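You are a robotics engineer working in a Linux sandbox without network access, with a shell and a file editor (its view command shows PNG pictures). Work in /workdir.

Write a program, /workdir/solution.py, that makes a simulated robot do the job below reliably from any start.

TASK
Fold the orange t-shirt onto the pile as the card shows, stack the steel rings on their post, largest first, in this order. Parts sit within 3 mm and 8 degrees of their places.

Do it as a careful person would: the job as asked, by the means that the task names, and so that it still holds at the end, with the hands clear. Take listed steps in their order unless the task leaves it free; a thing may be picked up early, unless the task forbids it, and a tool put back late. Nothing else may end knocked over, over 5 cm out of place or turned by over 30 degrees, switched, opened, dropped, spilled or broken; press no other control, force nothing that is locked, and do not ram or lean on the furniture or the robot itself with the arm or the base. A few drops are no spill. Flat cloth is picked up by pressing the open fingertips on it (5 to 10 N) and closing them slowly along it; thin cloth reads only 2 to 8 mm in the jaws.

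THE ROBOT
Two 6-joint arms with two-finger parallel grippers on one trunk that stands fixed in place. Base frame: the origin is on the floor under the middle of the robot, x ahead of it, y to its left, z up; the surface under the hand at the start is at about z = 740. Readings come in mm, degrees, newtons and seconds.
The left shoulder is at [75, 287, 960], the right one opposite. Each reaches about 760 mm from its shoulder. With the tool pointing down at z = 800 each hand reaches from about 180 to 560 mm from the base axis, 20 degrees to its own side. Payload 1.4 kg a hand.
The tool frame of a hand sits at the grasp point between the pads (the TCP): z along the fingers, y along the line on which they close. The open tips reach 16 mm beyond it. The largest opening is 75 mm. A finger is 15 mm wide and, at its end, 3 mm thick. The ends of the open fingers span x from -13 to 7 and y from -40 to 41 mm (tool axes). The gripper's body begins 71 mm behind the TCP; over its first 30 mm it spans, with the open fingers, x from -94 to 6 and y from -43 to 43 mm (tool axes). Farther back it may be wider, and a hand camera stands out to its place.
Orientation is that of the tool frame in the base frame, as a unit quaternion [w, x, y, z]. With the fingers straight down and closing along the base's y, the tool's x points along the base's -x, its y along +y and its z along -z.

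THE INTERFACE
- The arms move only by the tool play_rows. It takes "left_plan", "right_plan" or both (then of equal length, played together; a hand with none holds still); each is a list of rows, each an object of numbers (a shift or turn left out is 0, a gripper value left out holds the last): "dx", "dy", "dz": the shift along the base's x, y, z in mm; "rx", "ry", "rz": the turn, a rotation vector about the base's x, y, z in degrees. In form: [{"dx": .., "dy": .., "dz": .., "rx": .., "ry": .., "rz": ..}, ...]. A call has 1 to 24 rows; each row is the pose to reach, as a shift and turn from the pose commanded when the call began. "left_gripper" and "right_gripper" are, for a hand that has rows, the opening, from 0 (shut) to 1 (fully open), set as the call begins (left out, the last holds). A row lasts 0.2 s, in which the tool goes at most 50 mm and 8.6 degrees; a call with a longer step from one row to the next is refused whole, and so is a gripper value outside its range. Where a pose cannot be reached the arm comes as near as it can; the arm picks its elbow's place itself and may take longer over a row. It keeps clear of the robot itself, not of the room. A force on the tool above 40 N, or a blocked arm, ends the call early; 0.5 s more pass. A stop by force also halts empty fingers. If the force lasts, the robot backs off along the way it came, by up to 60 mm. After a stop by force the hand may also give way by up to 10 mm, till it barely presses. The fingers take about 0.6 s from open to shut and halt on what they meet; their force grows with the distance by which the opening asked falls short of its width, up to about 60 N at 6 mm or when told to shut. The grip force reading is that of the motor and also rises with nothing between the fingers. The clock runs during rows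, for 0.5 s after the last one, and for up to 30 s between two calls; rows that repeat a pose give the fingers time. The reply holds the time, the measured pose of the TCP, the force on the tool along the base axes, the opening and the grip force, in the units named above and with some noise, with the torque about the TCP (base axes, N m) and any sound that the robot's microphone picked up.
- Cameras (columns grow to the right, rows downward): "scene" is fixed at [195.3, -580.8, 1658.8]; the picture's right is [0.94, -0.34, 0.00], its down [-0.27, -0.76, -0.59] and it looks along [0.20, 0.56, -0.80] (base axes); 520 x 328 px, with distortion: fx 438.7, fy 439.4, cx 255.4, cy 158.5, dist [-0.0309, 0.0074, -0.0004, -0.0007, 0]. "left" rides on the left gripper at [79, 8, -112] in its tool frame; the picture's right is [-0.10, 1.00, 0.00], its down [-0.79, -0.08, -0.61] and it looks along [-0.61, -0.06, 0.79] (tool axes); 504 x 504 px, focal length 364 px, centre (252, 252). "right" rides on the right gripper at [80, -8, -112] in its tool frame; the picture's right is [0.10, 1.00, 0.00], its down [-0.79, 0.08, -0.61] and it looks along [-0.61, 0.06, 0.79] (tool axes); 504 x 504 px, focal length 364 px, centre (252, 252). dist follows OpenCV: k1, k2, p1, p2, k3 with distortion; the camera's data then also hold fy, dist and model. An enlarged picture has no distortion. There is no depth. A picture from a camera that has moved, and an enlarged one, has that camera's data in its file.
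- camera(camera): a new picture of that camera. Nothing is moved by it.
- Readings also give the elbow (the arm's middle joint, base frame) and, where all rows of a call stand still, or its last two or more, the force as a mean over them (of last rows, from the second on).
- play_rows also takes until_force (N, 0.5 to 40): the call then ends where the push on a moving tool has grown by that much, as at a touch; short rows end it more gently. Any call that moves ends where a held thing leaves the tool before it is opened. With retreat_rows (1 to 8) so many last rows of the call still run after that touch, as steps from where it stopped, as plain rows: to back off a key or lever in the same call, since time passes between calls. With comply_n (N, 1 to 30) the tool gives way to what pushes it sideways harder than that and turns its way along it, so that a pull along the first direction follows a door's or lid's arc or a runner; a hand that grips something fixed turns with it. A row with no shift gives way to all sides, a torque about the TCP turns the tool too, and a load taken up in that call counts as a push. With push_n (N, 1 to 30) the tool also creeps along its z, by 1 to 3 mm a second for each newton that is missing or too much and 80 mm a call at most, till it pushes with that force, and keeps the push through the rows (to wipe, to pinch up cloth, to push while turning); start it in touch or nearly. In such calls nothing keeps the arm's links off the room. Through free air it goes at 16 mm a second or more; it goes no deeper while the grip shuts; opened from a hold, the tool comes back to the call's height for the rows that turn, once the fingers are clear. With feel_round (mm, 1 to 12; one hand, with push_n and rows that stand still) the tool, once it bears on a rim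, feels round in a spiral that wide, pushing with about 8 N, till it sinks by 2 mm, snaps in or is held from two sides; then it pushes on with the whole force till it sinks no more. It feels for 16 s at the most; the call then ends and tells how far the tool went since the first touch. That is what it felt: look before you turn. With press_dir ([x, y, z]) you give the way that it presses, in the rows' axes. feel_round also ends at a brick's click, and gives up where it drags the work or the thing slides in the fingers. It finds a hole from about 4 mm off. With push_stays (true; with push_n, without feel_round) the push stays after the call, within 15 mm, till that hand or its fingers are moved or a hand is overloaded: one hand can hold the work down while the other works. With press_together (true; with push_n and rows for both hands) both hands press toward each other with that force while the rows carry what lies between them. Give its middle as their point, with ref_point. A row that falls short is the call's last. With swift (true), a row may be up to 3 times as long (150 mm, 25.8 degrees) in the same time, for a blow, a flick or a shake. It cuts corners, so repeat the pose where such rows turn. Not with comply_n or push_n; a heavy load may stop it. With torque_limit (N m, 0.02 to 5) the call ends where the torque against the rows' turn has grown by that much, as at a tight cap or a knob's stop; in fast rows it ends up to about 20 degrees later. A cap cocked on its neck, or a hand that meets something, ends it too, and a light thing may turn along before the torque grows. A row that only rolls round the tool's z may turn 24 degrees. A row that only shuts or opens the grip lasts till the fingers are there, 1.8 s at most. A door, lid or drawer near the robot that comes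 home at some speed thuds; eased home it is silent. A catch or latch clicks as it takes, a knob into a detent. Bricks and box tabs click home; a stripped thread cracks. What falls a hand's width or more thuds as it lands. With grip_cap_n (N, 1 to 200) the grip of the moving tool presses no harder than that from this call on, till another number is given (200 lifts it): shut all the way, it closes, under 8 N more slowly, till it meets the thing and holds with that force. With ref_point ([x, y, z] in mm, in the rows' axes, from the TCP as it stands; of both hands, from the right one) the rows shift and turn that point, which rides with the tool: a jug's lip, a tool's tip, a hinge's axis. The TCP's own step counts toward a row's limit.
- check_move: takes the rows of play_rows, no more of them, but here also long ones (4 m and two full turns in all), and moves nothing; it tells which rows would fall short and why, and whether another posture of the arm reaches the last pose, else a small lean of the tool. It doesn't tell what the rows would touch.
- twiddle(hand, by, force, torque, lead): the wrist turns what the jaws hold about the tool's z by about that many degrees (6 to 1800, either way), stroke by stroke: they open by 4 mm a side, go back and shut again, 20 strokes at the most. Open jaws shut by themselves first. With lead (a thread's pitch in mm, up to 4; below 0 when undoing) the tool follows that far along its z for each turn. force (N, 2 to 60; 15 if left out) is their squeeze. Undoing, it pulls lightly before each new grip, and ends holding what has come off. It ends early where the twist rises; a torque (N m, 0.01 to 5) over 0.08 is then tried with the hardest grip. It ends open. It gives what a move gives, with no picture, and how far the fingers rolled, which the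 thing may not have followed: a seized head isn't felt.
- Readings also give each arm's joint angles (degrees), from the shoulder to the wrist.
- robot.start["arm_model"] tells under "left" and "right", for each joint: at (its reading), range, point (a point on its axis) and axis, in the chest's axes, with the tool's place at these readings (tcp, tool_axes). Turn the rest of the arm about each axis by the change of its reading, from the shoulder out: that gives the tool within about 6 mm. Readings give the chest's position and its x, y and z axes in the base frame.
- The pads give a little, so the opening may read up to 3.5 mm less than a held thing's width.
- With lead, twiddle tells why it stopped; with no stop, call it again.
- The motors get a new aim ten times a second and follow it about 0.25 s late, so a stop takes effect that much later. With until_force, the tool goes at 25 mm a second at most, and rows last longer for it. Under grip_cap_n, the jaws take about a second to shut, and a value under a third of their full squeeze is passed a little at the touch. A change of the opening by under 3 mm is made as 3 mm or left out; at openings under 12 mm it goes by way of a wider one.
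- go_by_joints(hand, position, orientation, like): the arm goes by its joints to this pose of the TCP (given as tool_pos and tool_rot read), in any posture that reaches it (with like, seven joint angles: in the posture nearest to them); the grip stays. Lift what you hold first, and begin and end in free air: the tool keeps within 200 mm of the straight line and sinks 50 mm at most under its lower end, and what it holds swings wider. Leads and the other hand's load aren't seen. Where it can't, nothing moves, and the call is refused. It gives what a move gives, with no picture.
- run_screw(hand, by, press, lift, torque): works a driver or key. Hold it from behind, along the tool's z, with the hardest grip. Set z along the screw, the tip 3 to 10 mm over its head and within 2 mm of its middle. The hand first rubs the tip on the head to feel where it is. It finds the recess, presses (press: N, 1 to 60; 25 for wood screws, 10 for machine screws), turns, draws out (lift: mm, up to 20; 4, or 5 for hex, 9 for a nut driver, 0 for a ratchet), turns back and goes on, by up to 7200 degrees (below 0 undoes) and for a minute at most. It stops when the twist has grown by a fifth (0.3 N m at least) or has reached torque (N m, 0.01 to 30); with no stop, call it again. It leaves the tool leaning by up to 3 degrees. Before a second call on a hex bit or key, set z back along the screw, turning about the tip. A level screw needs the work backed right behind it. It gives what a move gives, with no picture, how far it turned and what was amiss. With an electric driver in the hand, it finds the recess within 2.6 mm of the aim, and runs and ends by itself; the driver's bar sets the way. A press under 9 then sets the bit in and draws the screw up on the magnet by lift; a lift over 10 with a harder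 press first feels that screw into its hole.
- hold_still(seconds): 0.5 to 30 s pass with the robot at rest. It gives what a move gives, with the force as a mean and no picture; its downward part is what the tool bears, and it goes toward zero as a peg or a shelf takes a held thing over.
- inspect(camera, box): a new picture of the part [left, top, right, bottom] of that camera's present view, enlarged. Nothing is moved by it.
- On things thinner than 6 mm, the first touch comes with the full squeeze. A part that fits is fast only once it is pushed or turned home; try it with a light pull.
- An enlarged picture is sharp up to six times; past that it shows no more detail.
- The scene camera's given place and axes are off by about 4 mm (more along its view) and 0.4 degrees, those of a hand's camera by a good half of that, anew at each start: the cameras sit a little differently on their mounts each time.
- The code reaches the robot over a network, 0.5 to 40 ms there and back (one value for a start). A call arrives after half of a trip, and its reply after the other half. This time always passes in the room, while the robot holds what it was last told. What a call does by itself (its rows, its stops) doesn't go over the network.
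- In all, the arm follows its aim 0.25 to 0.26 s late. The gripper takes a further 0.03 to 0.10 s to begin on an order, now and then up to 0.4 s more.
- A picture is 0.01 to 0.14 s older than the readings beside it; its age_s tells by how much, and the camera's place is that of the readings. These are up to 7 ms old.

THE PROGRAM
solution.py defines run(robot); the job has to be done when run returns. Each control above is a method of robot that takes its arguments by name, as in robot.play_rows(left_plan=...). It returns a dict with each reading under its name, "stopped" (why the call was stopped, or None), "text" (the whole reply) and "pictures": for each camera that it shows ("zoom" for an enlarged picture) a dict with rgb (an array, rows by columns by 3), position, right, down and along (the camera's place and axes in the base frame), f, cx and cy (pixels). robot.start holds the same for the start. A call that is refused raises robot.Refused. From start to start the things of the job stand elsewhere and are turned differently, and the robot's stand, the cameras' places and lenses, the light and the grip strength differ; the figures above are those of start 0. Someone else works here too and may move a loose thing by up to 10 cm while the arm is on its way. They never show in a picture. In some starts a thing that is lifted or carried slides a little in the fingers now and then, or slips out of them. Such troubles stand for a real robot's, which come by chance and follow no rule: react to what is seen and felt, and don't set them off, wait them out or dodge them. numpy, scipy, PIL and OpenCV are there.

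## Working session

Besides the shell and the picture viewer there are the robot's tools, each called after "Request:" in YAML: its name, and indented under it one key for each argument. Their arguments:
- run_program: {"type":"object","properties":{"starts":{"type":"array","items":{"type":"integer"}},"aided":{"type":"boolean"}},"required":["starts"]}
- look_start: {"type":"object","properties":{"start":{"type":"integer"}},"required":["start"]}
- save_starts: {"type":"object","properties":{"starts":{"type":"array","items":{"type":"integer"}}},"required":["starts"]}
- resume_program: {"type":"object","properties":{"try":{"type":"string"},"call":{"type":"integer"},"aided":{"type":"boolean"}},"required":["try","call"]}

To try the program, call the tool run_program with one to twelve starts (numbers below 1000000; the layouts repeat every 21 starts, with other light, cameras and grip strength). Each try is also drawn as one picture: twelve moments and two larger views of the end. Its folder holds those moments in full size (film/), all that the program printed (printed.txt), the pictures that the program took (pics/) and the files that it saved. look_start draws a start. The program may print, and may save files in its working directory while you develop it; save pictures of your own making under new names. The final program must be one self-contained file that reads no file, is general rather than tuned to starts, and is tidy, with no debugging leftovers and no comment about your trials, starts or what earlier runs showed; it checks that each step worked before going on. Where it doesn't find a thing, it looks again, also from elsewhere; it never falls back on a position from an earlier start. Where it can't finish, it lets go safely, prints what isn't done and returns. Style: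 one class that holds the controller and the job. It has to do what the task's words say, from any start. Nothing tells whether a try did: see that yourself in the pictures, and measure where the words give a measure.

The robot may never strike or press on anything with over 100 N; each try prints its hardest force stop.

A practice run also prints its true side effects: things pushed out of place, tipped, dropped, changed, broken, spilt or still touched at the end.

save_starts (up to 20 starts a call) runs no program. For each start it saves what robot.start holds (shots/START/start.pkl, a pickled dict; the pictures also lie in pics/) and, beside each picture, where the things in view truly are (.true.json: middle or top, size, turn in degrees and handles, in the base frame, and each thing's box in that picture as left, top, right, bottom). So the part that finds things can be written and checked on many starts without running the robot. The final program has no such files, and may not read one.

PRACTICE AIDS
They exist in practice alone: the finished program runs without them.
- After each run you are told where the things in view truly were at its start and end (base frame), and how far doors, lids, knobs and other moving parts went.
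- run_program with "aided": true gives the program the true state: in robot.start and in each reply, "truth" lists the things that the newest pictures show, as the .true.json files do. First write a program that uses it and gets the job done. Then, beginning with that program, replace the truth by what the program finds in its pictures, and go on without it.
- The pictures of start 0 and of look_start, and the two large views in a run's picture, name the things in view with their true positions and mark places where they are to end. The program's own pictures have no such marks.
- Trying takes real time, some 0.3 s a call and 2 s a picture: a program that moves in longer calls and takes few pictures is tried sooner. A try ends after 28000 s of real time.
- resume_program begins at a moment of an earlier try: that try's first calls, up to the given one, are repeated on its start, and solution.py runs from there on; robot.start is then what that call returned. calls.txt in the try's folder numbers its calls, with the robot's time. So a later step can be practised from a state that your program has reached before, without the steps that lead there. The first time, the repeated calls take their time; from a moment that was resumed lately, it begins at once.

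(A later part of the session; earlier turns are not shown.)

```bash
cd /workdir && cat dev/c1.py && cat src/35_fold.py
```

```text
import traceback
def run(robot):
    quiet(); b=C(robot); k=startno()//21%12
    b.o=dict(short=64,force=(10,14)[k//6],bite=(34,42)[k//3%2],low=(32,48,64)[k%3],open=(50,75)[k%2]); print(b.o)
    try:
        try: b.fold_shirt()
        except Unfinished as e: print('UNFINISHED',e)
        b.result()
        for f in ((b.pat,b.stroke),(b.stroke,b.pat))[k%2]: f()
        b.result('res2'); b.side_view()
    except Exception: print(traceback.format_exc())

    # ---------------------------------------------------------- folding

    def overview(self, y):
        """A picture of the table's left side from high up, with the left hand's camera."""
        self.travel({'left': (vec(375, y, 1045), turn([0, -10, 0]) @ attitude(90, 0, -27))}, 0, hold=1, point=TCP)
        self.settle(['left'], 4, 1)
        return self.corrected(self.look('left'), *self.skew)

    def scene(self):
        rows, columns = self.robot.start['pictures']['scene']['rgb'].shape[:2]
        return self.look('scene', (0, 0, columns, rows))

    def find_shirt(self):
        """Finds the spread shirt, and from its known shape how the left camera truly sits."""
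        self.travel({hand: (vec(200, 520 * SIDE[hand], 1000), attitude(50 * SIDE[hand])) for hand in HANDS}, 0)
        scene = self.scene()
        rough, score = self.locate(scene, SHIRT, TABLE + 3)
        self.skew = np.zeros((2, 3))
        view = self.overview(rough[1] / 2 + 125 if score > 0.3 else 250)
        pose, score = self.locate(view, SHIRT, TABLE + 3)
        if score < 0.4:
            raise Unfinished('the spread shirt was not found')
        views = [view, scene] if apart(pose, rough) < 60 else [view]
        self.shirt, self.skew = self.fit_outline(views, SHIRT, TABLE + 3, [pose, rough])
        left, right = self.cuff(1), self.cuff(-1)
        if left is None or right is None:
            raise Unfinished('the sleeves were not found')
        yaw = heading(left - right) - 90
        pose = self.ahead(vec(*(left + right)[:2] / 2, yaw), -CUFF[0])
        self.shirt, self.skew = self.fit_outline([view], SHIRT, TABLE + 3, [self.shirt], known=pose)
        return right

    def find_pile(self):
        """Finds the pile by its print, from high up and then closely from either side.

        The way that the print shifts between the close views tells how the camera is truly turned."""
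        self.park('left')
        for y in (-260, -350, -170, -260):
            self.travel({'right': (vec(280, y, 1010), turn([0, -10, 0]) @ attitude(-90, 0, -33))}, 0, hold=1, point=TCP)
            rough, sights = self.print_in(self.look('right'), PILE_TOP), []
            for aside in () if rough is None else (-55, 55):
                place = flat(rough) + (25, aside, PILE_TOP + 50)
                if not sights:
                    self.travel({'right': (place + 60 * UP, attitude(0))}, OPEN)
                self.move({'right': (place, attitude(0))}, pace=25, hold=2)
                view = self.look('right')
                sights.append((self.print_in(view, PILE_TOP), view['pivot']))
            self.rise('right', PILE_TOP + 110)
            if sights and all(pose is not None for pose, _ in sights):
                (first, here), (second, there) = sights
                twist = heading(first - here - second + there) - heading(there - here)
                self.pile = self.ahead((first + second) / 2 - (0, 0, np.clip(twist, -6, 6)), PRINT_BACK)
                return self.park('right')
        raise Unfinished('the pile was not found')

    def over_cuff(self, side, share=0.0):
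        """The left hand's attitude across a cuff, as it has turned with a share of the fold."""
        along = self.frame(self.shirt)[1][:, 0]
        return turn(along * side * -25 * share) @ attitude(self.shirt[2] + side * SLANT * (1 - 2 * share))

    def cuff(self, side):
        """Takes the left hand over a cuff, and gives the middle of its edge as seen from there."""
        (origin, axes), rot, spot = self.frame(self.shirt), self.over_cuff(side), CUFF * (1, side)
        place = origin + axes[:, :2] @ spot + side * -17 * rot[:, 1]
        if apart(self.aim('left')[0], place) > 40:
            self.rise('left', TABLE + 85)
            self.travel({'left': (place + 85 * UP, rot)}, 30, give=LEVEL)
        self.move({'left': (place + 26 * UP, rot)}, 30, pace=20, hold=1, give=LEVEL)
        self.settle(['left'], 4, 1)
        return self.fit_part(self.look('left'), SHIRT, self.shirt, spot)

    def follow_shirt(self):
        view = self.overview(self.shirt[1] / 2 + 125)
        self.shirt = self.fit_outline([view], SHIRT, TABLE + 3, [self.shirt], 30)[0]
        return view

    def measure(self, pose, size, height, aside):
        """Pose and size of the folded shirt that lies about here, and its rim."""
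        view = self.overview(pose[1] + aside)
        points = self.ground(view, self.rim(view), TABLE + height)
        points = points[(points[:, 1] > self.pile[1] + 135) & (points[:, 0] < 715) & (points[:, 0] > 140)]
        if len(points) < 200:
            raise Unfinished('the shirt was lost from sight')
        return *self.fit_box(points, pose[2], size), points

    def pinch(self, hands, width, slide, force, steps):
        """Shuts the jaws, which bear on the cloth, in steps while the hands slide on by so much."""
        starts = {hand: self.aim(hand) for hand in hands}
        for share in np.linspace(0, 1, steps + 1)[1:]:
            self.follow({hand: [(self.at_level(hand, place + slide * share) + (slide[2] / steps - 1) * UP, rot)]
                         for hand, (place, rot) in starts.items()}, width * (1 - share), int(share),
                        give=LEVEL, force=force * (SLIDING * unit(flat(slide)) - UP))
        if max(self.opening(hand) for hand in hands) > 14:
            self.grip(hands, 0, 2)
        return [hand for hand in hands if self.opening(hand) > 1.4]

    def fold_side(self, side, cuff):
        """Pinches a cuff and lays it on the shirt's middle, so that the whole side folds in with it."""
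        hand, width, (origin, axes) = 'left', 30, self.frame(self.shirt)
        along, out, level = axes[:, 0], side * axes[:, 1], 21 + 3 * side
        beyond = side * self.over_cuff(side)[:, 1]
        self.touch_down({hand: (cuff - beyond * (2 + width / 2) + 2 * UP, self.over_cuff(side))}, 5, LEVEL)
        if not self.pinch([hand], width, -beyond * width / 2, 5, 2):
            self.let_go([hand], FREE, width)
            return False
        start = cuff - beyond * (2 + width)
        ahead, aside = CUFF - (2 + width) * vec(beyond @ along, beyond @ out)
        end, path = origin + (ahead + 8) * along + (STRIP[1] + 15 - aside) * out, []
        for share in np.linspace(0, 1, 16)[1:]:
            rise, way = np.sin(np.pi * share), (1 - np.cos(np.pi * share)) / 2
            path.append((start + (end - start) * way - 20 * rise ** 2 * along
                         + (2 + (level - 2) * way + 47 * rise) * UP, self.over_cuff(side, share)))
        self.follow({hand: path}, give=LEVEL)
        held = self.opening(hand) > 0.8
        self.let_go([hand], 22 * side * self.over_cuff(side, 1)[:, 1] + 6 * UP, 28)
        return held

    def let_go(self, hands, back, width):
        """Opens the jaws, draws them back out of the cloth, and lifts them."""
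        self.grip(hands, width)
        ways = [back / 2, back + 6 * UP, back + 22 * UP, back + 45 * UP, back + 75 * UP]
        self.follow({hand: [(self.aim(hand)[0] + way, self.aim(hand)[1]) for way in ways] for hand in hands},
                    give=(1.2, 1.2, 2))

    def shove(self, start, end, spin=0.0, force=8):
        """Slides and spins the cloth on the table under the left hand's open fingertips."""
        hand = 'left'
        yaw = (self.bearing(hand, start) + self.bearing(hand, end) - spin) / 2
        if abs(spin) < 45:
            yaw = max(yaw - 70, -90 - spin / 2)
        self.travel({hand: (flat(start) + (TABLE + 90) * UP, attitude(yaw))}, OPEN, give=LEVEL)
        self.move({hand: (flat(start) + (TABLE + 45) * UP, attitude(yaw))}, pace=25, give=LEVEL)
        self.touch_down({hand: (flat(start) + (TABLE + 5) * UP, attitude(yaw))}, force, LEVEL)
        count = int(max(abs(spin) / 8, apart(start, end) / 14)) + 1
        path = [(self.at_level(hand, start + (end - start) * share) - UP, attitude(yaw + spin * share))
                for share in np.linspace(0, 1, count + 1)[1:]]
        drag = SLIDING * flat(end - start) / max(apart(start, end), abs(spin) * 0.65, 1)
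        self.follow({hand: path}, hold=1, give=LEVEL, force=force * (drag - UP))
        self.move({hand: (flat(self.pose(hand)[0]) + (TABLE + 90) * UP, None)}, pace=30, give=LEVEL)

    def pair(self, pose, ahead, height, spread, tilt=0.0, pitch=29.0):
        """Poses for both hands side by side, their jaws closing along a frame's x."""
        origin, axes = self.frame(pose)
        return {hand: (origin + axes @ place, axes @ turn([0, lean, 0]) @ attitude(-90 * SIDE[hand], 0, back))
                for hand, *place, lean, back in zip(HANDS, *np.broadcast_arrays(ahead, spread, height, tilt, pitch))}

    def carry(self, pairs, **options):
        return self.follow({hand: [pair[hand] for pair in pairs] for hand in HANDS}, give=LEVEL, **options)

    def corner(self, hand, edge, half, level, facing=1):
        """Where this hand should hold the end of a cloth that lies about at a frame: along and across it."""
        view, (origin, axes), flip = self.look(hand), self.frame(edge), vec(facing, SIDE[hand])
        along, across = np.arange(-55, 125), np.arange(half + 55, half - 75, -1)
        points = np.dstack(np.meshgrid(along * flip[0], across * flip[1], level + 4, indexing='ij'))
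        cloth = self.sample(self.cloth(view), self.project(view, origin + points @ axes.T)) > 0.5
        if not 0.1 < cloth.mean() < 0.9:
            return vec(0, half - GRIP_IN) * flip
        cloth[-1], cloth[:, -1] = True, True
        ends, sides = along[cloth.argmax(0)], across[cloth.argmax(1)]
        end = np.clip(np.percentile(ends[:-1], 20), -55, 55)
        side = max(np.median(sides[abs(along - end - 48) < 18]) - GRIP_IN, across[-12])
        return vec(min(np.median(ends[abs(across - side) < 10]), end + 25), side) * flip

    def take_edge(self, edge, half, facing, width, tilt, inside, force, slide):
        """Takes an end of the cloth by its corners; the outer finger of each hand gathers it.

        Gives where the hands hold it, along and across, and at what level they have met the table."""
        cos, sin = np.cos(np.radians(tilt)), np.sin(np.radians(tilt))
        spots, hands = {hand: vec(0, SIDE[hand] * (half - GRIP_IN), 4) for hand in HANDS}, HANDS

        def poses(height):
            ends, sides, levels = np.transpose(list(spots.values()))
            both = self.pair(edge, ends + facing * (inside + width / 2 * cos), levels + height + width / 2 * sin,
                             sides, -facing * tilt)
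            return {hand: both[hand] for hand in hands}

        for hand, target in poses(91).items():
            self.travel({hand: target}, width, give=LEVEL)
        for _ in range(3):
            self.move(poses(34), width, pace=20, hold=1, give=LEVEL)
            self.settle(hands, 4, 1)
            for hand in hands:
                spots[hand][:2] = self.corner(hand, edge, half, spots[hand][2], facing)
            for last in (False, True):
                done, astray = self.touch_down(poses(0), force, LEVEL), 0
                for hand in hands if done else ():
                    tip = self.pose(hand)[0]
                    spots[hand][2] = np.clip(tip[2] - TABLE - width / 2 * sin - 2, -6, 16)
                    if not last:
                        spots[hand][1] = self.corner(hand, edge, half, spots[hand][2], facing)[1]
                        astray = max(astray, abs(spots[hand][1] - self.local(edge, tip)[1]))
                if last or done and astray < 8:
                    break
                self.move(poses(36), pace=12, give=LEVEL)
            way = self.frame(edge)[1] @ vec(facing * cos, 0, -0.6 * sin) * width / 2 * slide
            holding = self.pinch(hands, width, way, force, int(width / 16))
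            hands = [hand for hand in hands if hand not in holding]
            if not hands:
                return np.transpose([self.local(edge, self.pose(hand)[0]).tolist() + [spots[hand][2]] for hand in HANDS])
            self.grip(hands, width + 6)
            self.move_by(hands, 30 * UP, pace=15, give=LEVEL)
            width += 6
        self.let_go(HANDS, FREE, width)
        return None

    def fold_hem(self, hem, half):
        """Lifts the hem, which draws the collar within reach, and lays it on the shoulders."""
        held = self.take_edge(hem, half, 1, 38, 3, -2, 4, 0.6)
        if held is None:
            return False
        (ends, sides, levels), lift, start = held, 280, 46
        spread = sides + (2, -2)
        self.carry([self.pair(hem, ends + (start - ends) * share, levels + 3 + lift * share, spread, -25 * share)
                    for share in np.linspace(0, 1, 11)[1:]])
        shoulders, leaf = LENGTH - 196, 154
        end = shoulders - self.o['short'] + vec(-3, 3)
        spine = end - leaf
        path = [self.pair(hem, start + (spine - start) * share, levels + lift + (leaf - lift) * share, spread, -25)
                for share in (0.25, 0.5, 0.75, 1)]
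        path += [self.pair(hem, spine + leaf * np.sin(angle), levels + 22 + (leaf - 22) * np.cos(angle) ** 1.5,
                           spread, -25) for angle in np.linspace(0, 0.9, 8)[1:]]
        self.carry(path + [self.pair(hem, end - 30, levels + 62, spread, -25)], hold=1)
        ends, sides = np.transpose([self.corner(hand, self.ahead(hem, shoulders), half, level, -1)
                                    for hand, level in zip(HANDS, levels)])
        spread = sides.mean() + vec(0.5, -0.5) * np.clip(np.ptp(sides), np.ptp(spread) - 2, np.ptp(spread) + 6)
        ends = end + ends.mean() + np.clip(ends - ends.mean(), -4, 4)
        self.carry([self.pair(hem, ends - back, levels + height, spread, -25)
                    for back, height in ((20, 54), (10, 44), (3, 35), (0, 29))])
        self.let_go(HANDS, 8 * UP - 10 * self.frame(hem)[1][:, 0], 34)
        return True

    def over_pile(self, ahead, height, spread):
        """Poses for both hands over the pile, leaning back as far as the robot's body lets them."""
        tilt = max(-30, 14 - 0.8 * (self.pile[0] + ahead - 215) - 0.62 * min(height - 74, 40))
        return self.pair(self.pile, ahead, height, spread, tilt, vec(np.interp(self.pile[1], (-230, -130), (42, 30)), 29))

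    def turn_over(self, fold, length, half):
        """Hangs the packet from its fold and lays it on the pile, collar first."""
        o = self.o
        width, tilt, inside, low = o['bite'], 5, -4, o['low']
        held = self.take_edge(fold, half, -1, width, tilt, inside, 4, 0.4)
        if held is None:
            return False
        (ends, sides, levels), taken = held, inside + width
        hang, spread, back = length - taken, sides + (2, -2), -taken - 70
        self.carry([self.pair(fold, ends - 4 * k, levels + 6 + 22 * k, spread, tilt) for k in (1, 2, 3)], hold=1)
        self.carry([self.pair(fold, ends - 12 + (back + 12 - ends) * share, 76 + (hang + 10) * share, spread,
                              tilt + (-30 - tilt) * share ** 1.5) for share in np.linspace(0, 1, 10)[1:]])
        spread = spread - spread.mean()
        far, end = 132, 116 - hang + 0.6 * (low - 26)
        here, there = self.ahead(fold, back), self.ahead(self.pile, far)
        pitch = vec(np.interp(self.pile[1], (-230, -130), (42, 30)), 29)
        self.carry([self.pair(here + (there - here) * share, 0, hang + 86, spread, -30, 29 + (pitch - 29) * share)
                    for share in (1 - np.cos(np.linspace(0, np.pi, 19)[1:])) / 2], hold=3)
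        path = [self.over_pile(far, height, spread) for height in np.linspace(hang + 86, hang + 32, 5)[1:]]
        path += [self.over_pile(end + (far - end) * rest ** 1.6, 42 + low + (hang - 10 - low) * rest ** 1.15, spread)
                 for rest in np.linspace(1, 0, 19)[1:]]
        self.carry(path)
        self.let_go(HANDS, 10 * UP, o['open'])
        return True

    def ahead(self, pose, distance):
        return pose + distance * vec(*self.frame(pose)[1][:2, 0], 0)

    def fold_sides(self):
        cuff = self.find_shirt()
        for side in (-1, 1):
            for _ in range(4):
                if cuff is not None and self.fold_side(side, cuff):
                    break
                cuff = self.cuff(side)
            else:
                raise Unfinished('a sleeve could not be folded in')
            if side < 0:
                self.follow_shirt()
            cuff = None

    def fold_shirt(self):
        self.bend, o = 52, self.o
        self.find_pile()
        self.fold_sides()
        strip, size, _ = self.measure(self.ahead(self.shirt, LENGTH / 2), STRIP, 5, 5)
        hem = self.ahead(strip, -size[0] / 2)
        way = vec(235 - hem[0], max(-75, min(140 - hem[1], 0)), 0)
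        press = self.frame(self.ahead(hem, 228))[0]
        self.shove(press, press + way)
        strip, size, _ = self.measure(strip + way, STRIP, 5, 5)
        self.fold_hem(self.ahead(strip, -size[0] / 2), size[1] / 2)
        self.park('right')
        packet, size, _ = self.measure(strip, PILE, 10, 35)
        for tried in range(3):
            spin = -1.15 * packet[2] if tried else -194 - packet[2]
            place = vec(335, 215, TABLE)
            if tried and abs(packet[2]) < 12 and abs(packet[0] - place[0]) < 45:
                break
            self.shove(self.frame(packet)[0], place, spin, o['force'])
            packet, size, rim = self.measure(flat(place), PILE, 10, 35)
        ends = np.percentile(self.local(packet, rim)[:, 0], (2, 95))
        self.turn_over(self.ahead(packet, ends[1]), ends[1] - ends[0], size[1] / 2)
        self.bend = 35
```

Request:
run_program:
  starts: [1512,1534,1556,1579,1601,1624,1646,1670,1692,1715,1740,1762]
  aided: true

```text
start 1512: the program ran to its end; ended at 195 s after 153 calls; force stops 0; side effects: none; picture: runs/030_start1512/film.png
truly, at the start (base frame, mm): orange t-shirt middle [415.0, 296.0, 742.0], its own corners (two of the hem, then the upper outer ends) [[185.0, 127.0, 742.0], [182.0, 460.0, 742.0], [527.0, 550.0, 743.0], [533.0, 45.0, 743.0]], the middle of its top edge [618.0, 298.0, 742.0], 100% lying open; large ballast ring middle [538.0, -168.0, 746.0], turned -92.0 degrees; medium ballast ring middle [569.0, -40.0, 746.0], turned -77.0 degrees; small ballast ring middle [487.0, -257.0, 746.0], turned 135.0 degrees; tiny ballast ring middle [605.0, -239.0, 746.0], turned 64.0 degrees; brown carton left bottom flap middle [250.0, -560.0, 748.0], turned to 0.0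 degrees (shut 90.0, open 0.0); probe box middle [230.0, -360.0, 755.0], turned -87.0 degrees; brown carton left wall middle [335.0, -560.0, 748.0], turned to 2.0 degrees (shut 90.0, open 0.0); gauge block box middle [320.0, -360.0, 754.0], turned -94.0 degrees; brown carton front bottom flap middle [246.0, -595.0, 742.0], turned to 0.0 degrees (shut 90.0, open 0.0); brown carton middle [335.0, -595.0, 742.0], turned -90.0 degrees; load cell box middle [410.0, -360.0, 760.0], turned -85.0 degrees; brown carton left top flap middle [420.0, -560.0, 748.0], turned to 0.0 degrees (shut 90.0, open 0.0); brown carton front top flap middle [424.0, -595.0, 742.0], turned to 0.0 degrees (shut 90.0, open 0.0); brown carton back bottom flap middle [246.0, -745.0, 751.0], turned to 0.0 degrees (shut 90.0, open 0.0); brown carton back wall middle [335.0, -745.0, 751.0], turned to 178.0 degrees (shut 90.0, open 0.0)
truly, at the end (base frame, mm): orange t-shirt middle [418.0, 331.0, 745.0], its own corners (two of the hem, then the upper outer ends) [[202.0, 228.0, 746.0], [182.0, 456.0, 742.0], [527.0, 550.0, 742.0], [553.0, 324.0, 763.0]], the middle of its top edge [618.0, 300.0, 742.0], 76% lying open; large ballast ring middle [538.0, -168.0, 746.0], turned -92.0 degrees; medium ballast ring middle [569.0, -40.0, 746.0], turned -77.0 degrees; small ballast ring middle [487.0, -257.0, 746.0], turned 135.0 degrees; tiny ballast ring middle [605.0, -239.0, 746.0], turned 64.0 degrees; probe box middle [230.0, -360.0, 755.0], turned -87.0 degrees; gauge block box middle [320.0, -360.0, 754.0], turned -94.0 degrees; folded orange t-shirt middle [299.0, -169.0, 750.0], turned -89.0 degrees; folded orange t-shirt middle [287.0, -176.0, 771.0], turned -87.0 degrees; load cell box middle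 [410.0, -360.0, 760.0], turned -85.0 degrees; brown carton left bottom flap middle [250.0, -560.0, 748.0], turned to 0.0 degrees (shut 90.0, open 0.0); brown carton left wall middle [335.0, -560.0, 748.0], turned to 2.0 degrees (shut 90.0, open 0.0); address label middle [560.0, -380.0, 815.0], turned -90.0 degrees; brown carton front bottom flap middle [246.0, -595.0, 742.0], turned to 0.0 degrees (shut 90.0, open 0.0); brown carton left top flap middle [420.0, -560.0, 748.0], turned to 0.0 degrees (shut 90.0, open 0.0); brown carton middle [335.0, -595.0, 742.0], turned -90.0 degrees
truly, parts that move: brown carton left bottom flap turns from 90 (shut) to 0 (open) degrees: 0 at the start, 0 to 0 on the way, 0 at the end; brown carton left wall turns from 90 (shut) to 0 (open) degrees: 2 at the start, 2 to 2 on the way, 2 at the end; brown carton front bottom flap turns from 90 (shut) to 0 (open) degrees: 0 at the start, 0 to 0 on the way, 0 at the end; brown carton left top flap turns from 90 (shut) to 0 (open) degrees: 0 at the start, 0 to 0 on the way, 0 at the end; brown carton front top flap turns from 90 (shut) to 0 (open) degrees: 0 at the start, 0 to 0 on the way, 0 at the end; brown carton back bottom flap turns from 90 (shut) to 0 (open) degrees: 0 at the start, 0 to 0 on the way, 0 at the end; brown carton back wall turns from 90 (shut) to 0 (open) degrees: 178 at the start, 178 to 178 on the way, 178 at the end; brown carton back top flap turns from 90 (shut) to 0 (open) degrees: 0 at the start, 0 to 0 on the way, 0 at the end

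start 1534: the program ran to its end; ended at 274 s after 196 calls; force stops 0; side effects: none; picture: runs/030_start1534/film.png
truly, at the start (base frame, mm): orange t-shirt middle [411.0, 298.0, 742.0], its own corners (two of the hem, then the upper outer ends) [[196.0, 110.0, 742.0], [165.0, 442.0, 742.0], [502.0, 560.0, 743.0], [549.0, 57.0, 743.0]], the middle of its top edge [613.0, 317.0, 742.0], 100% lying open; large ballast ring middle [480.0, -180.0, 746.0], turned -90.0 degrees; medium ballast ring middle [606.0, -108.0, 746.0], turned -51.0 degrees; small ballast ring middle [597.0, -242.0, 746.0], turned 15.0 degrees; tiny ballast ring middle [479.0, 4.0, 746.0], turned 140.0 degrees; folded orange t-shirt middle [292.0, -92.0, 771.0], turned -91.0 degrees; folded orange t-shirt middle [302.0, -90.0, 750.0], turned -94.0 degrees; gauge block box middle [320.0, -360.0, 754.0], turned -94.0 degrees; probe box middle [230.0, -360.0, 755.0], turned -87.0 degrees; load cell box middle [410.0, -360.0, 760.0], turned -85.0 degrees; address label middle [560.0, -380.0, 815.0], turned -90.0 degrees; label feeder middle [586.0, -380.0, 777.0], turned -90.0 degrees
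truly, at the end (base frame, mm): orange t-shirt middle [287.0, -76.0, 790.0], its own corners (two of the hem, then the upper outer ends) [[366.0, 21.0, 751.0], [356.0, -138.0, 790.0], [352.0, -52.0, 788.0], [365.0, -98.0, 788.0]], the middle of its top edge [408.0, -97.0, 783.0], 32% lying open; large ballast ring middle [480.0, -180.0, 746.0], turned -90.0 degrees; medium ballast ring middle [606.0, -108.0, 746.0], turned -51.0 degrees; small ballast ring middle [597.0, -242.0, 746.0], turned 15.0 degrees; tiny ballast ring middle [479.0, 4.0, 746.0], turned 140.0 degrees; probe box middle [230.0, -360.0, 755.0], turned -87.0 degrees; gauge block box middle [320.0, -360.0, 754.0], turned -94.0 degrees; folded orange t-shirt middle [292.0, -92.0, 771.0], turned -91.0 degrees; folded orange t-shirt middle [302.0, -90.0, 750.0], turned -94.0 degrees; load cell box middle [410.0, -360.0, 760.0], turned -85.0 degrees; brown carton left bottom flap middle [250.0, -560.0, 748.0], turned to 0.0 degrees (shut 90.0, open 0.0); brown carton left wall middle [335.0, -560.0, 748.0], turned to 2.0 degrees (shut 90.0, open 0.0); address label middle [560.0, -380.0, 815.0], turned -90.0 degrees; brown carton front bottom flap middle [246.0, -595.0, 742.0], turned to 0.0 degrees (shut 90.0, open 0.0); brown carton left top flap middle [420.0, -560.0, 748.0], turned to 0.0 degrees (shut 90.0, open 0.0); brown carton middle [335.0, -595.0, 742.0], turned -90.0 degrees
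truly, parts that move: brown carton left top flap turns from 90 (shut) to 0 (open) degrees: 0 at the start, 0 to 0 on the way, 0 at the end; brown carton left bottom flap turns from 90 (shut) to 0 (open) degrees: 0 at the start, 0 to 0 on the way, 0 at the end; brown carton left wall turns from 90 (shut) to 0 (open) degrees: 2 at the start, 2 to 2 on the way, 2 at the end; brown carton front bottom flap turns from 90 (shut) to 0 (open) degrees: 0 at the start, 0 to 0 on the way, 0 at the end

start 1556: the program ran to its end; ended at 283 s after 205 calls; force stops 0; side effects: none; picture: runs/030_start1556/film.png
truly, at the start (base frame, mm): orange t-shirt middle [416.0, 297.0, 742.0], its own corners (two of the hem, then the upper outer ends) [[207.0, 103.0, 742.0], [166.0, 434.0, 742.0], [499.0, 561.0, 743.0], [561.0, 60.0, 743.0]], the middle of its top edge [617.0, 321.0, 742.0], 100% lying open; large ballast ring middle [490.0, -164.0, 746.0], turned -93.0 degrees; medium ballast ring middle [565.0, -47.0, 746.0], turned 99.0 degrees; small ballast ring middle [403.0, 33.0, 746.0], turned -107.0 degrees; tiny ballast ring middle [532.0, -236.0, 746.0], turned 107.0 degrees; probe box middle [230.0, -360.0, 755.0], turned -87.0 degrees; brown carton left bottom flap middle [250.0, -560.0, 748.0], turned to 0.0 degrees (shut 90.0, open 0.0); gauge block box middle [320.0, -360.0, 754.0], turned -94.0 degrees; brown carton left wall middle [335.0, -560.0, 748.0], turned to 2.0 degrees (shut 90.0, open 0.0); brown carton front bottom flap middle [246.0, -595.0, 742.0], turned to 0.0 degrees (shut 90.0, open 0.0); brown carton middle [335.0, -595.0, 742.0], turned -90.0 degrees; load cell box middle [410.0, -360.0, 760.0], turned -85.0 degrees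; brown carton left top flap middle [420.0, -560.0, 748.0], turned to 0.0 degrees (shut 90.0, open 0.0); brown carton front top flap middle [424.0, -595.0, 742.0], turned to 0.0 degrees (shut 90.0, open 0.0); address label middle [560.0, -380.0, 815.0], turned -90.0 degrees; folded orange t-shirt middle [288.0, -162.0, 771.0], turned -86.0 degrees
truly, at the end (base frame, mm): orange t-shirt middle [292.0, -162.0, 794.0], its own corners (two of the hem, then the upper outer ends) [[387.0, -57.0, 777.0], [386.0, -238.0, 787.0], [338.0, -151.0, 794.0], [355.0, -186.0, 800.0]], the middle of its top edge [399.0, -193.0, 783.0], 31% lying open; large ballast ring middle [490.0, -164.0, 746.0], turned -93.0 degrees; medium ballast ring middle [565.0, -47.0, 746.0], turned 99.0 degrees; small ballast ring middle [403.0, 33.0, 746.0], turned -107.0 degrees; tiny ballast ring middle [532.0, -236.0, 746.0], turned 107.0 degrees; folded orange t-shirt middle [300.0, -155.0, 750.0], turned -88.0 degrees; folded orange t-shirt middle [287.0, -162.0, 771.0], turned -86.0 degrees; probe box middle [230.0, -360.0, 755.0], turned -87.0 degrees; gauge block box middle [320.0, -360.0, 754.0], turned -94.0 degrees; load cell box middle [410.0, -360.0, 760.0], turned -85.0 degrees; brown carton left bottom flap middle [250.0, -560.0, 748.0], turned to 0.0 degrees (shut 90.0, open 0.0); brown carton left wall middle [335.0, -560.0, 748.0], turned to 2.0 degrees (shut 90.0, open 0.0); address label middle [560.0, -380.0, 815.0], turned -90.0 degrees; brown carton front bottom flap middle [246.0, -595.0, 742.0], turned to 0.0 degrees (shut 90.0, open 0.0); brown carton left top flap middle [420.0, -560.0, 748.0], turned to 0.0 degrees (shut 90.0, open 0.0); brown carton middle [335.0, -595.0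, 742.0], turned -90.0 degrees
truly, parts that move: brown carton left bottom flap turns from 90 (shut) to 0 (open) degrees: 0 at the start, 0 to 0 on the way, 0 at the end; brown carton left wall turns from 90 (shut) to 0 (open) degrees: 2 at the start, 2 to 2 on the way, 2 at the end; brown carton front bottom flap turns from 90 (shut) to 0 (open) degrees: 0 at the start, 0 to 0 on the way, 0 at the end; brown carton left top flap turns from 90 (shut) to 0 (open) degrees: 0 at the start, 0 to 0 on the way, 0 at the end; brown carton front top flap turns from 90 (shut) to 0 (open) degrees: 0 at the start, 0 to 0 on the way, 0 at the end; brown carton back bottom flap turns from 90 (shut) to 0 (open) degrees: 0 at the start, 0 to 0 on the way, 0 at the end; brown carton back wall turns from 90 (shut) to 0 (open) degrees: 178 at the start, 178 to 178 on the way, 178 at the end; brown carton back top flap turns from 90 (shut) to 0 (open) degrees: 0 at the start, 0 to 0 on the way, 0 at the end

start 1579: the program ran to its end; ended at 264 s after 188 calls; force stops 0; side effects: none; picture: runs/030_start1579/film.png
truly, at the start (base frame, mm): orange t-shirt middle [446.0, 179.0, 742.0], its own corners (two of the hem, then the upper outer ends) [[228.0, -4.0, 742.0], [203.0, 328.0, 742.0], [542.0, 440.0, 743.0], [580.0, -64.0, 743.0]], the middle of its top edge [648.0, 195.0, 742.0], 100% lying open; large ballast ring middle [530.0, -280.0, 746.0], turned -90.0 degrees; medium ballast ring middle [640.0, -117.0, 746.0], turned 70.0 degrees; small ballast ring middle [604.0, -238.0, 746.0], turned 67.0 degrees; tiny ballast ring middle [541.0, -379.0, 746.0], turned 68.0 degrees; folded orange t-shirt middle [341.0, -236.0, 771.0], turned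 -87.0 degrees; folded orange t-shirt middle [352.0, -230.0, 750.0], turned -90.0 degrees; probe box middle [280.0, -460.0, 755.0], turned -87.0 degrees; gauge block box middle [370.0, -460.0, 754.0], turned -94.0 degrees; load cell box middle [460.0, -460.0, 760.0], turned -85.0 degrees; address label middle [610.0, -480.0, 815.0], turned -90.0 degrees
truly, at the end (base frame, mm): orange t-shirt middle [316.0, -221.0, 795.0], its own corners (two of the hem, then the upper outer ends) [[404.0, -154.0, 785.0], [390.0, -276.0, 783.0], [397.0, -215.0, 787.0], [349.0, -240.0, 809.0]], the middle of its top edge [429.0, -194.0, 783.0], 28% lying open; large ballast ring middle [530.0, -280.0, 746.0], turned -90.0 degrees; medium ballast ring middle [640.0, -117.0, 746.0], turned 70.0 degrees; small ballast ring middle [604.0, -238.0, 746.0], turned 67.0 degrees; tiny ballast ring middle [541.0, -379.0, 746.0], turned 68.0 degrees; folded orange t-shirt middle [341.0, -236.0, 771.0], turned -87.0 degrees; folded orange t-shirt middle [352.0, -230.0, 750.0], turned -90.0 degrees; probe box middle [280.0, -460.0, 755.0], turned -87.0 degrees; gauge block box middle [370.0, -460.0, 754.0], turned -94.0 degrees; load cell box middle [460.0, -460.0, 760.0], turned -85.0 degrees; brown carton left bottom flap middle [300.0, -660.0, 748.0], turned to 0.0 degrees (shut 90.0, open 0.0); address label middle [610.0, -480.0, 815.0], turned -90.0 degrees; brown carton left wall middle [385.0, -660.0, 748.0], turned to 2.0 degrees (shut 90.0, open 0.0); brown carton front bottom flap middle [296.0, -695.0, 742.0], turned to 0.0 degrees (shut 90.0, open 0.0); label feeder middle [636.0, -480.0, 777.0], turned -90.0 degrees; brown carton left top flap middle [470.0, -660.0, 748.0], turned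 to 0.0 degrees (shut 90.0, open 0.0)
truly, parts that move: brown carton back bottom flap turns from 90 (shut) to 0 (open) degrees: 0 at the start, 0 to 0 on the way, 0 at the end; brown carton left bottom flap turns from 90 (shut) to 0 (open) degrees: 0 at the start, 0 to 0 on the way, 0 at the end; brown carton front bottom flap turns from 90 (shut) to 0 (open) degrees: 0 at the start, 0 to 0 on the way, 0 at the end; brown carton left wall turns from 90 (shut) to 0 (open) degrees: 2 at the start, 2 to 2 on the way, 2 at the end; brown carton left top flap turns from 90 (shut) to 0 (open) degrees: 0 at the start, 0 to 0 on the way, 0 at the end; brown carton front top flap turns from 90 (shut) to 0 (open) degrees: 0 at the start, 0 to 0 on the way, 0 at the end

start 1601: the program ran to its end; ended at 265 s after 181 calls; force stops 0; side effects: none; picture: runs/030_start1601/film.png
truly, at the start (base frame, mm): orange t-shirt middle [458.0, 316.0, 742.0], its own corners (two of the hem, then the upper outer ends) [[232.0, 142.0, 742.0], [221.0, 475.0, 742.0], [565.0, 572.0, 743.0], [581.0, 68.0, 743.0]], the middle of its top edge [661.0, 323.0, 742.0], 100% lying open; large ballast ring middle [480.0, -180.0, 746.0], turned -90.0 degrees; medium ballast ring middle [602.0, -74.0, 746.0], turned 22.0 degrees; small ballast ring middle [553.0, -213.0, 746.0], turned 129.0 degrees; tiny ballast ring middle [671.0, -269.0, 746.0], turned 53.0 degrees; folded orange t-shirt middle [285.0, -98.0, 771.0], turned -88.0 degrees; folded orange t-shirt middle [295.0, -94.0, 750.0], turned -91.0 degrees; gauge block box middle [320.0, -360.0, 754.0], turned -94.0 degrees; load cell box middle [410.0, -360.0, 760.0], turned -85.0 degrees; probe box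 middle [230.0, -360.0, 755.0], turned -87.0 degrees; address label middle [560.0, -380.0, 815.0], turned -90.0 degrees; label feeder middle [586.0, -380.0, 777.0], turned -90.0 degrees
truly, at the end (base frame, mm): orange t-shirt middle [270.0, -106.0, 793.0], its own corners (two of the hem, then the upper outer ends) [[347.0, 3.0, 791.0], [338.0, -143.0, 785.0], [341.0, -87.0, 785.0], [336.0, -112.0, 791.0]], the middle of its top edge [397.0, -112.0, 783.0], 33% lying open; large ballast ring middle [480.0, -180.0, 746.0], turned -90.0 degrees; medium ballast ring middle [602.0, -74.0, 746.0], turned 22.0 degrees; small ballast ring middle [553.0, -213.0, 746.0], turned 129.0 degrees; tiny ballast ring middle [671.0, -269.0, 746.0], turned 53.0 degrees; folded orange t-shirt middle [284.0, -99.0, 771.0], turned -88.0 degrees; folded orange t-shirt middle [295.0, -94.0, 750.0], turned -91.0 degrees; probe box middle [230.0, -360.0, 755.0], turned -87.0 degrees; gauge block box middle [320.0, -360.0, 754.0], turned -94.0 degrees; load cell box middle [410.0, -360.0, 760.0], turned -85.0 degrees; brown carton left bottom flap middle [250.0, -560.0, 748.0], turned to 0.0 degrees (shut 90.0, open 0.0); brown carton left wall middle [335.0, -560.0, 748.0], turned to 2.0 degrees (shut 90.0, open 0.0); address label middle [560.0, -380.0, 815.0], turned -90.0 degrees; brown carton front bottom flap middle [246.0, -595.0, 742.0], turned to 0.0 degrees (shut 90.0, open 0.0); brown carton left top flap middle [420.0, -560.0, 748.0], turned to 0.0 degrees (shut 90.0, open 0.0); brown carton middle [335.0, -595.0, 742.0], turned -90.0 degrees
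truly, parts that move: brown carton front bottom flap turns from 90 (shut) to 0 (open) degrees: 0 at the start, 0 to 0 on the way, 0 at the end; brown carton left bottom flap turns from 90 (shut) to 0 (open) degrees: 0 at the start, 0 to 0 on the way, 0 at the end; brown carton left wall turns from 90 (shut) to 0 (open) degrees: 2 at the start, 2 to 2 on the way, 2 at the end; brown carton left top flap turns from 90 (shut) to 0 (open) degrees: 0 at the start, 0 to 0 on the way, 0 at the end

start 1624: the program ran to its end; ended at 289 s after 215 calls; force stops 0; side effects: none; picture: runs/030_start1624/film.png
truly, at the start (base frame, mm): orange t-shirt middle [421.0, 270.0, 742.0], its own corners (two of the hem, then the upper outer ends) [[202.0, 88.0, 742.0], [178.0, 420.0, 742.0], [518.0, 530.0, 743.0], [553.0, 27.0, 743.0]], the middle of its top edge [623.0, 285.0, 742.0], 100% lying open; large ballast ring middle [614.0, -129.0, 746.0], turned -100.0 degrees; medium ballast ring middle [569.0, -46.0, 746.0], turned 90.0 degrees; small ballast ring middle [477.0, 10.0, 746.0], turned 97.0 degrees; tiny ballast ring middle [400.0, -273.0, 746.0], turned -11.0 degrees; folded orange t-shirt middle [287.0, -106.0, 771.0], turned -88.0 degrees; folded orange t-shirt middle [298.0, -101.0, 750.0], turned -90.0 degrees; probe box middle [230.0, -360.0, 755.0], turned -87.0 degrees; gauge block box middle [320.0, -360.0, 754.0], turned -94.0 degrees; load cell box middle [410.0, -360.0, 760.0], turned -85.0 degrees
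truly, at the end (base frame, mm): orange t-shirt middle [316.0, 231.0, 753.0], its own corners (two of the hem, then the upper outer ends) [[221.0, 255.0, 766.0], [262.0, 137.0, 772.0], [274.0, 268.0, 749.0], [268.0, 210.0, 750.0]], the middle of its top edge [202.0, 189.0, 742.0], 28% lying open; large ballast ring middle [614.0, -129.0, 746.0], turned -100.0 degrees; medium ballast ring middle [569.0, -46.0, 746.0], turned 90.0 degrees; small ballast ring middle [477.0, 10.0, 746.0], turned 97.0 degrees; tiny ballast ring middle [400.0, -273.0, 746.0], turned -11.0 degrees; probe box middle [230.0, -360.0, 755.0], turned -87.0 degrees; gauge block box middle [320.0, -360.0, 754.0], turned -94.0 degrees; folded orange t-shirt middle [286.0, -107.0, 771.0], turned -88.0 degrees; folded orange t-shirt middle [297.0, -101.0, 750.0], turned -90.0 degrees; load cell box middle [410.0, -360.0, 760.0], turned -85.0 degrees; brown carton left bottom flap middle [250.0, -560.0, 748.0], turned to 0.0 degrees (shut 90.0, open 0.0); brown carton left wall middle [335.0, -560.0, 748.0], turned to 2.0 degrees (shut 90.0, open 0.0); address label middle [560.0, -380.0, 815.0], turned -90.0 degrees; brown carton front bottom flap middle [246.0, -595.0, 742.0], turned to 0.0 degrees (shut 90.0, open 0.0); brown carton left top flap middle [420.0, -560.0, 748.0], turned to 0.0 degrees (shut 90.0, open 0.0); brown carton middle [335.0, -595.0, 742.0], turned -90.0 degrees
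truly, parts that move: brown carton left top flap turns from 90 (shut) to 0 (open) degrees: 0 at the start, 0 to 0 on the way, 0 at the end; brown carton left wall turns from 90 (shut) to 0 (open) degrees: 2 at the start, 2 to 2 on the way, 2 at the end; brown carton left bottom flap turns from 90 (shut) to 0 (open) degrees: 0 at the start, 0 to 0 on the way, 0 at the end; brown carton front bottom flap turns from 90 (shut) to 0 (open) degrees: 0 at the start, 0 to 0 on the way, 0 at the end

start 1646: the program ran to its end; ended at 264 s after 188 calls; force stops 0; side effects: none; picture: runs/030_start1646/film.png
truly, at the start (base frame, mm): orange t-shirt middle [410.0, 299.0, 742.0], its own corners (two of the hem, then the upper outer ends) [[194.0, 113.0, 742.0], [165.0, 444.0, 742.0], [502.0, 560.0, 743.0], [546.0, 57.0, 743.0]], the middle of its top edge [612.0, 316.0, 742.0], 100% lying open; large ballast ring middle [578.0, -137.0, 746.0], turned 79.0 degrees; medium ballast ring middle [623.0, 83.0, 746.0], turned -89.0 degrees; small ballast ring middle [494.0, -263.0, 746.0], turned -98.0 degrees; tiny ballast ring middle [567.0, -254.0, 746.0], turned -172.0 degrees; brown carton left bottom flap middle [250.0, -560.0, 748.0], turned to 0.0 degrees (shut 90.0, open 0.0); probe box middle [230.0, -360.0, 755.0], turned -87.0 degrees; gauge block box middle [320.0, -360.0, 754.0], turned -94.0 degrees; brown carton left wall middle [335.0, -560.0, 748.0], turned to 2.0 degrees (shut 90.0, open 0.0); brown carton front bottom flap middle [246.0, -595.0, 742.0], turned to 0.0 degrees (shut 90.0, open 0.0); brown carton middle [335.0, -595.0, 742.0], turned -90.0 degrees; load cell box middle [410.0, -360.0, 760.0], turned -85.0 degrees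; brown carton left top flap middle [420.0, -560.0, 748.0], turned to 0.0 degrees (shut 90.0, open 0.0); brown carton front top flap middle [424.0, -595.0, 742.0], turned to 0.0 degrees (shut 90.0, open 0.0); address label middle [560.0, -380.0, 815.0], turned -90.0 degrees; folded orange t-shirt middle [297.0, -151.0, 771.0], turned -90.0 degrees
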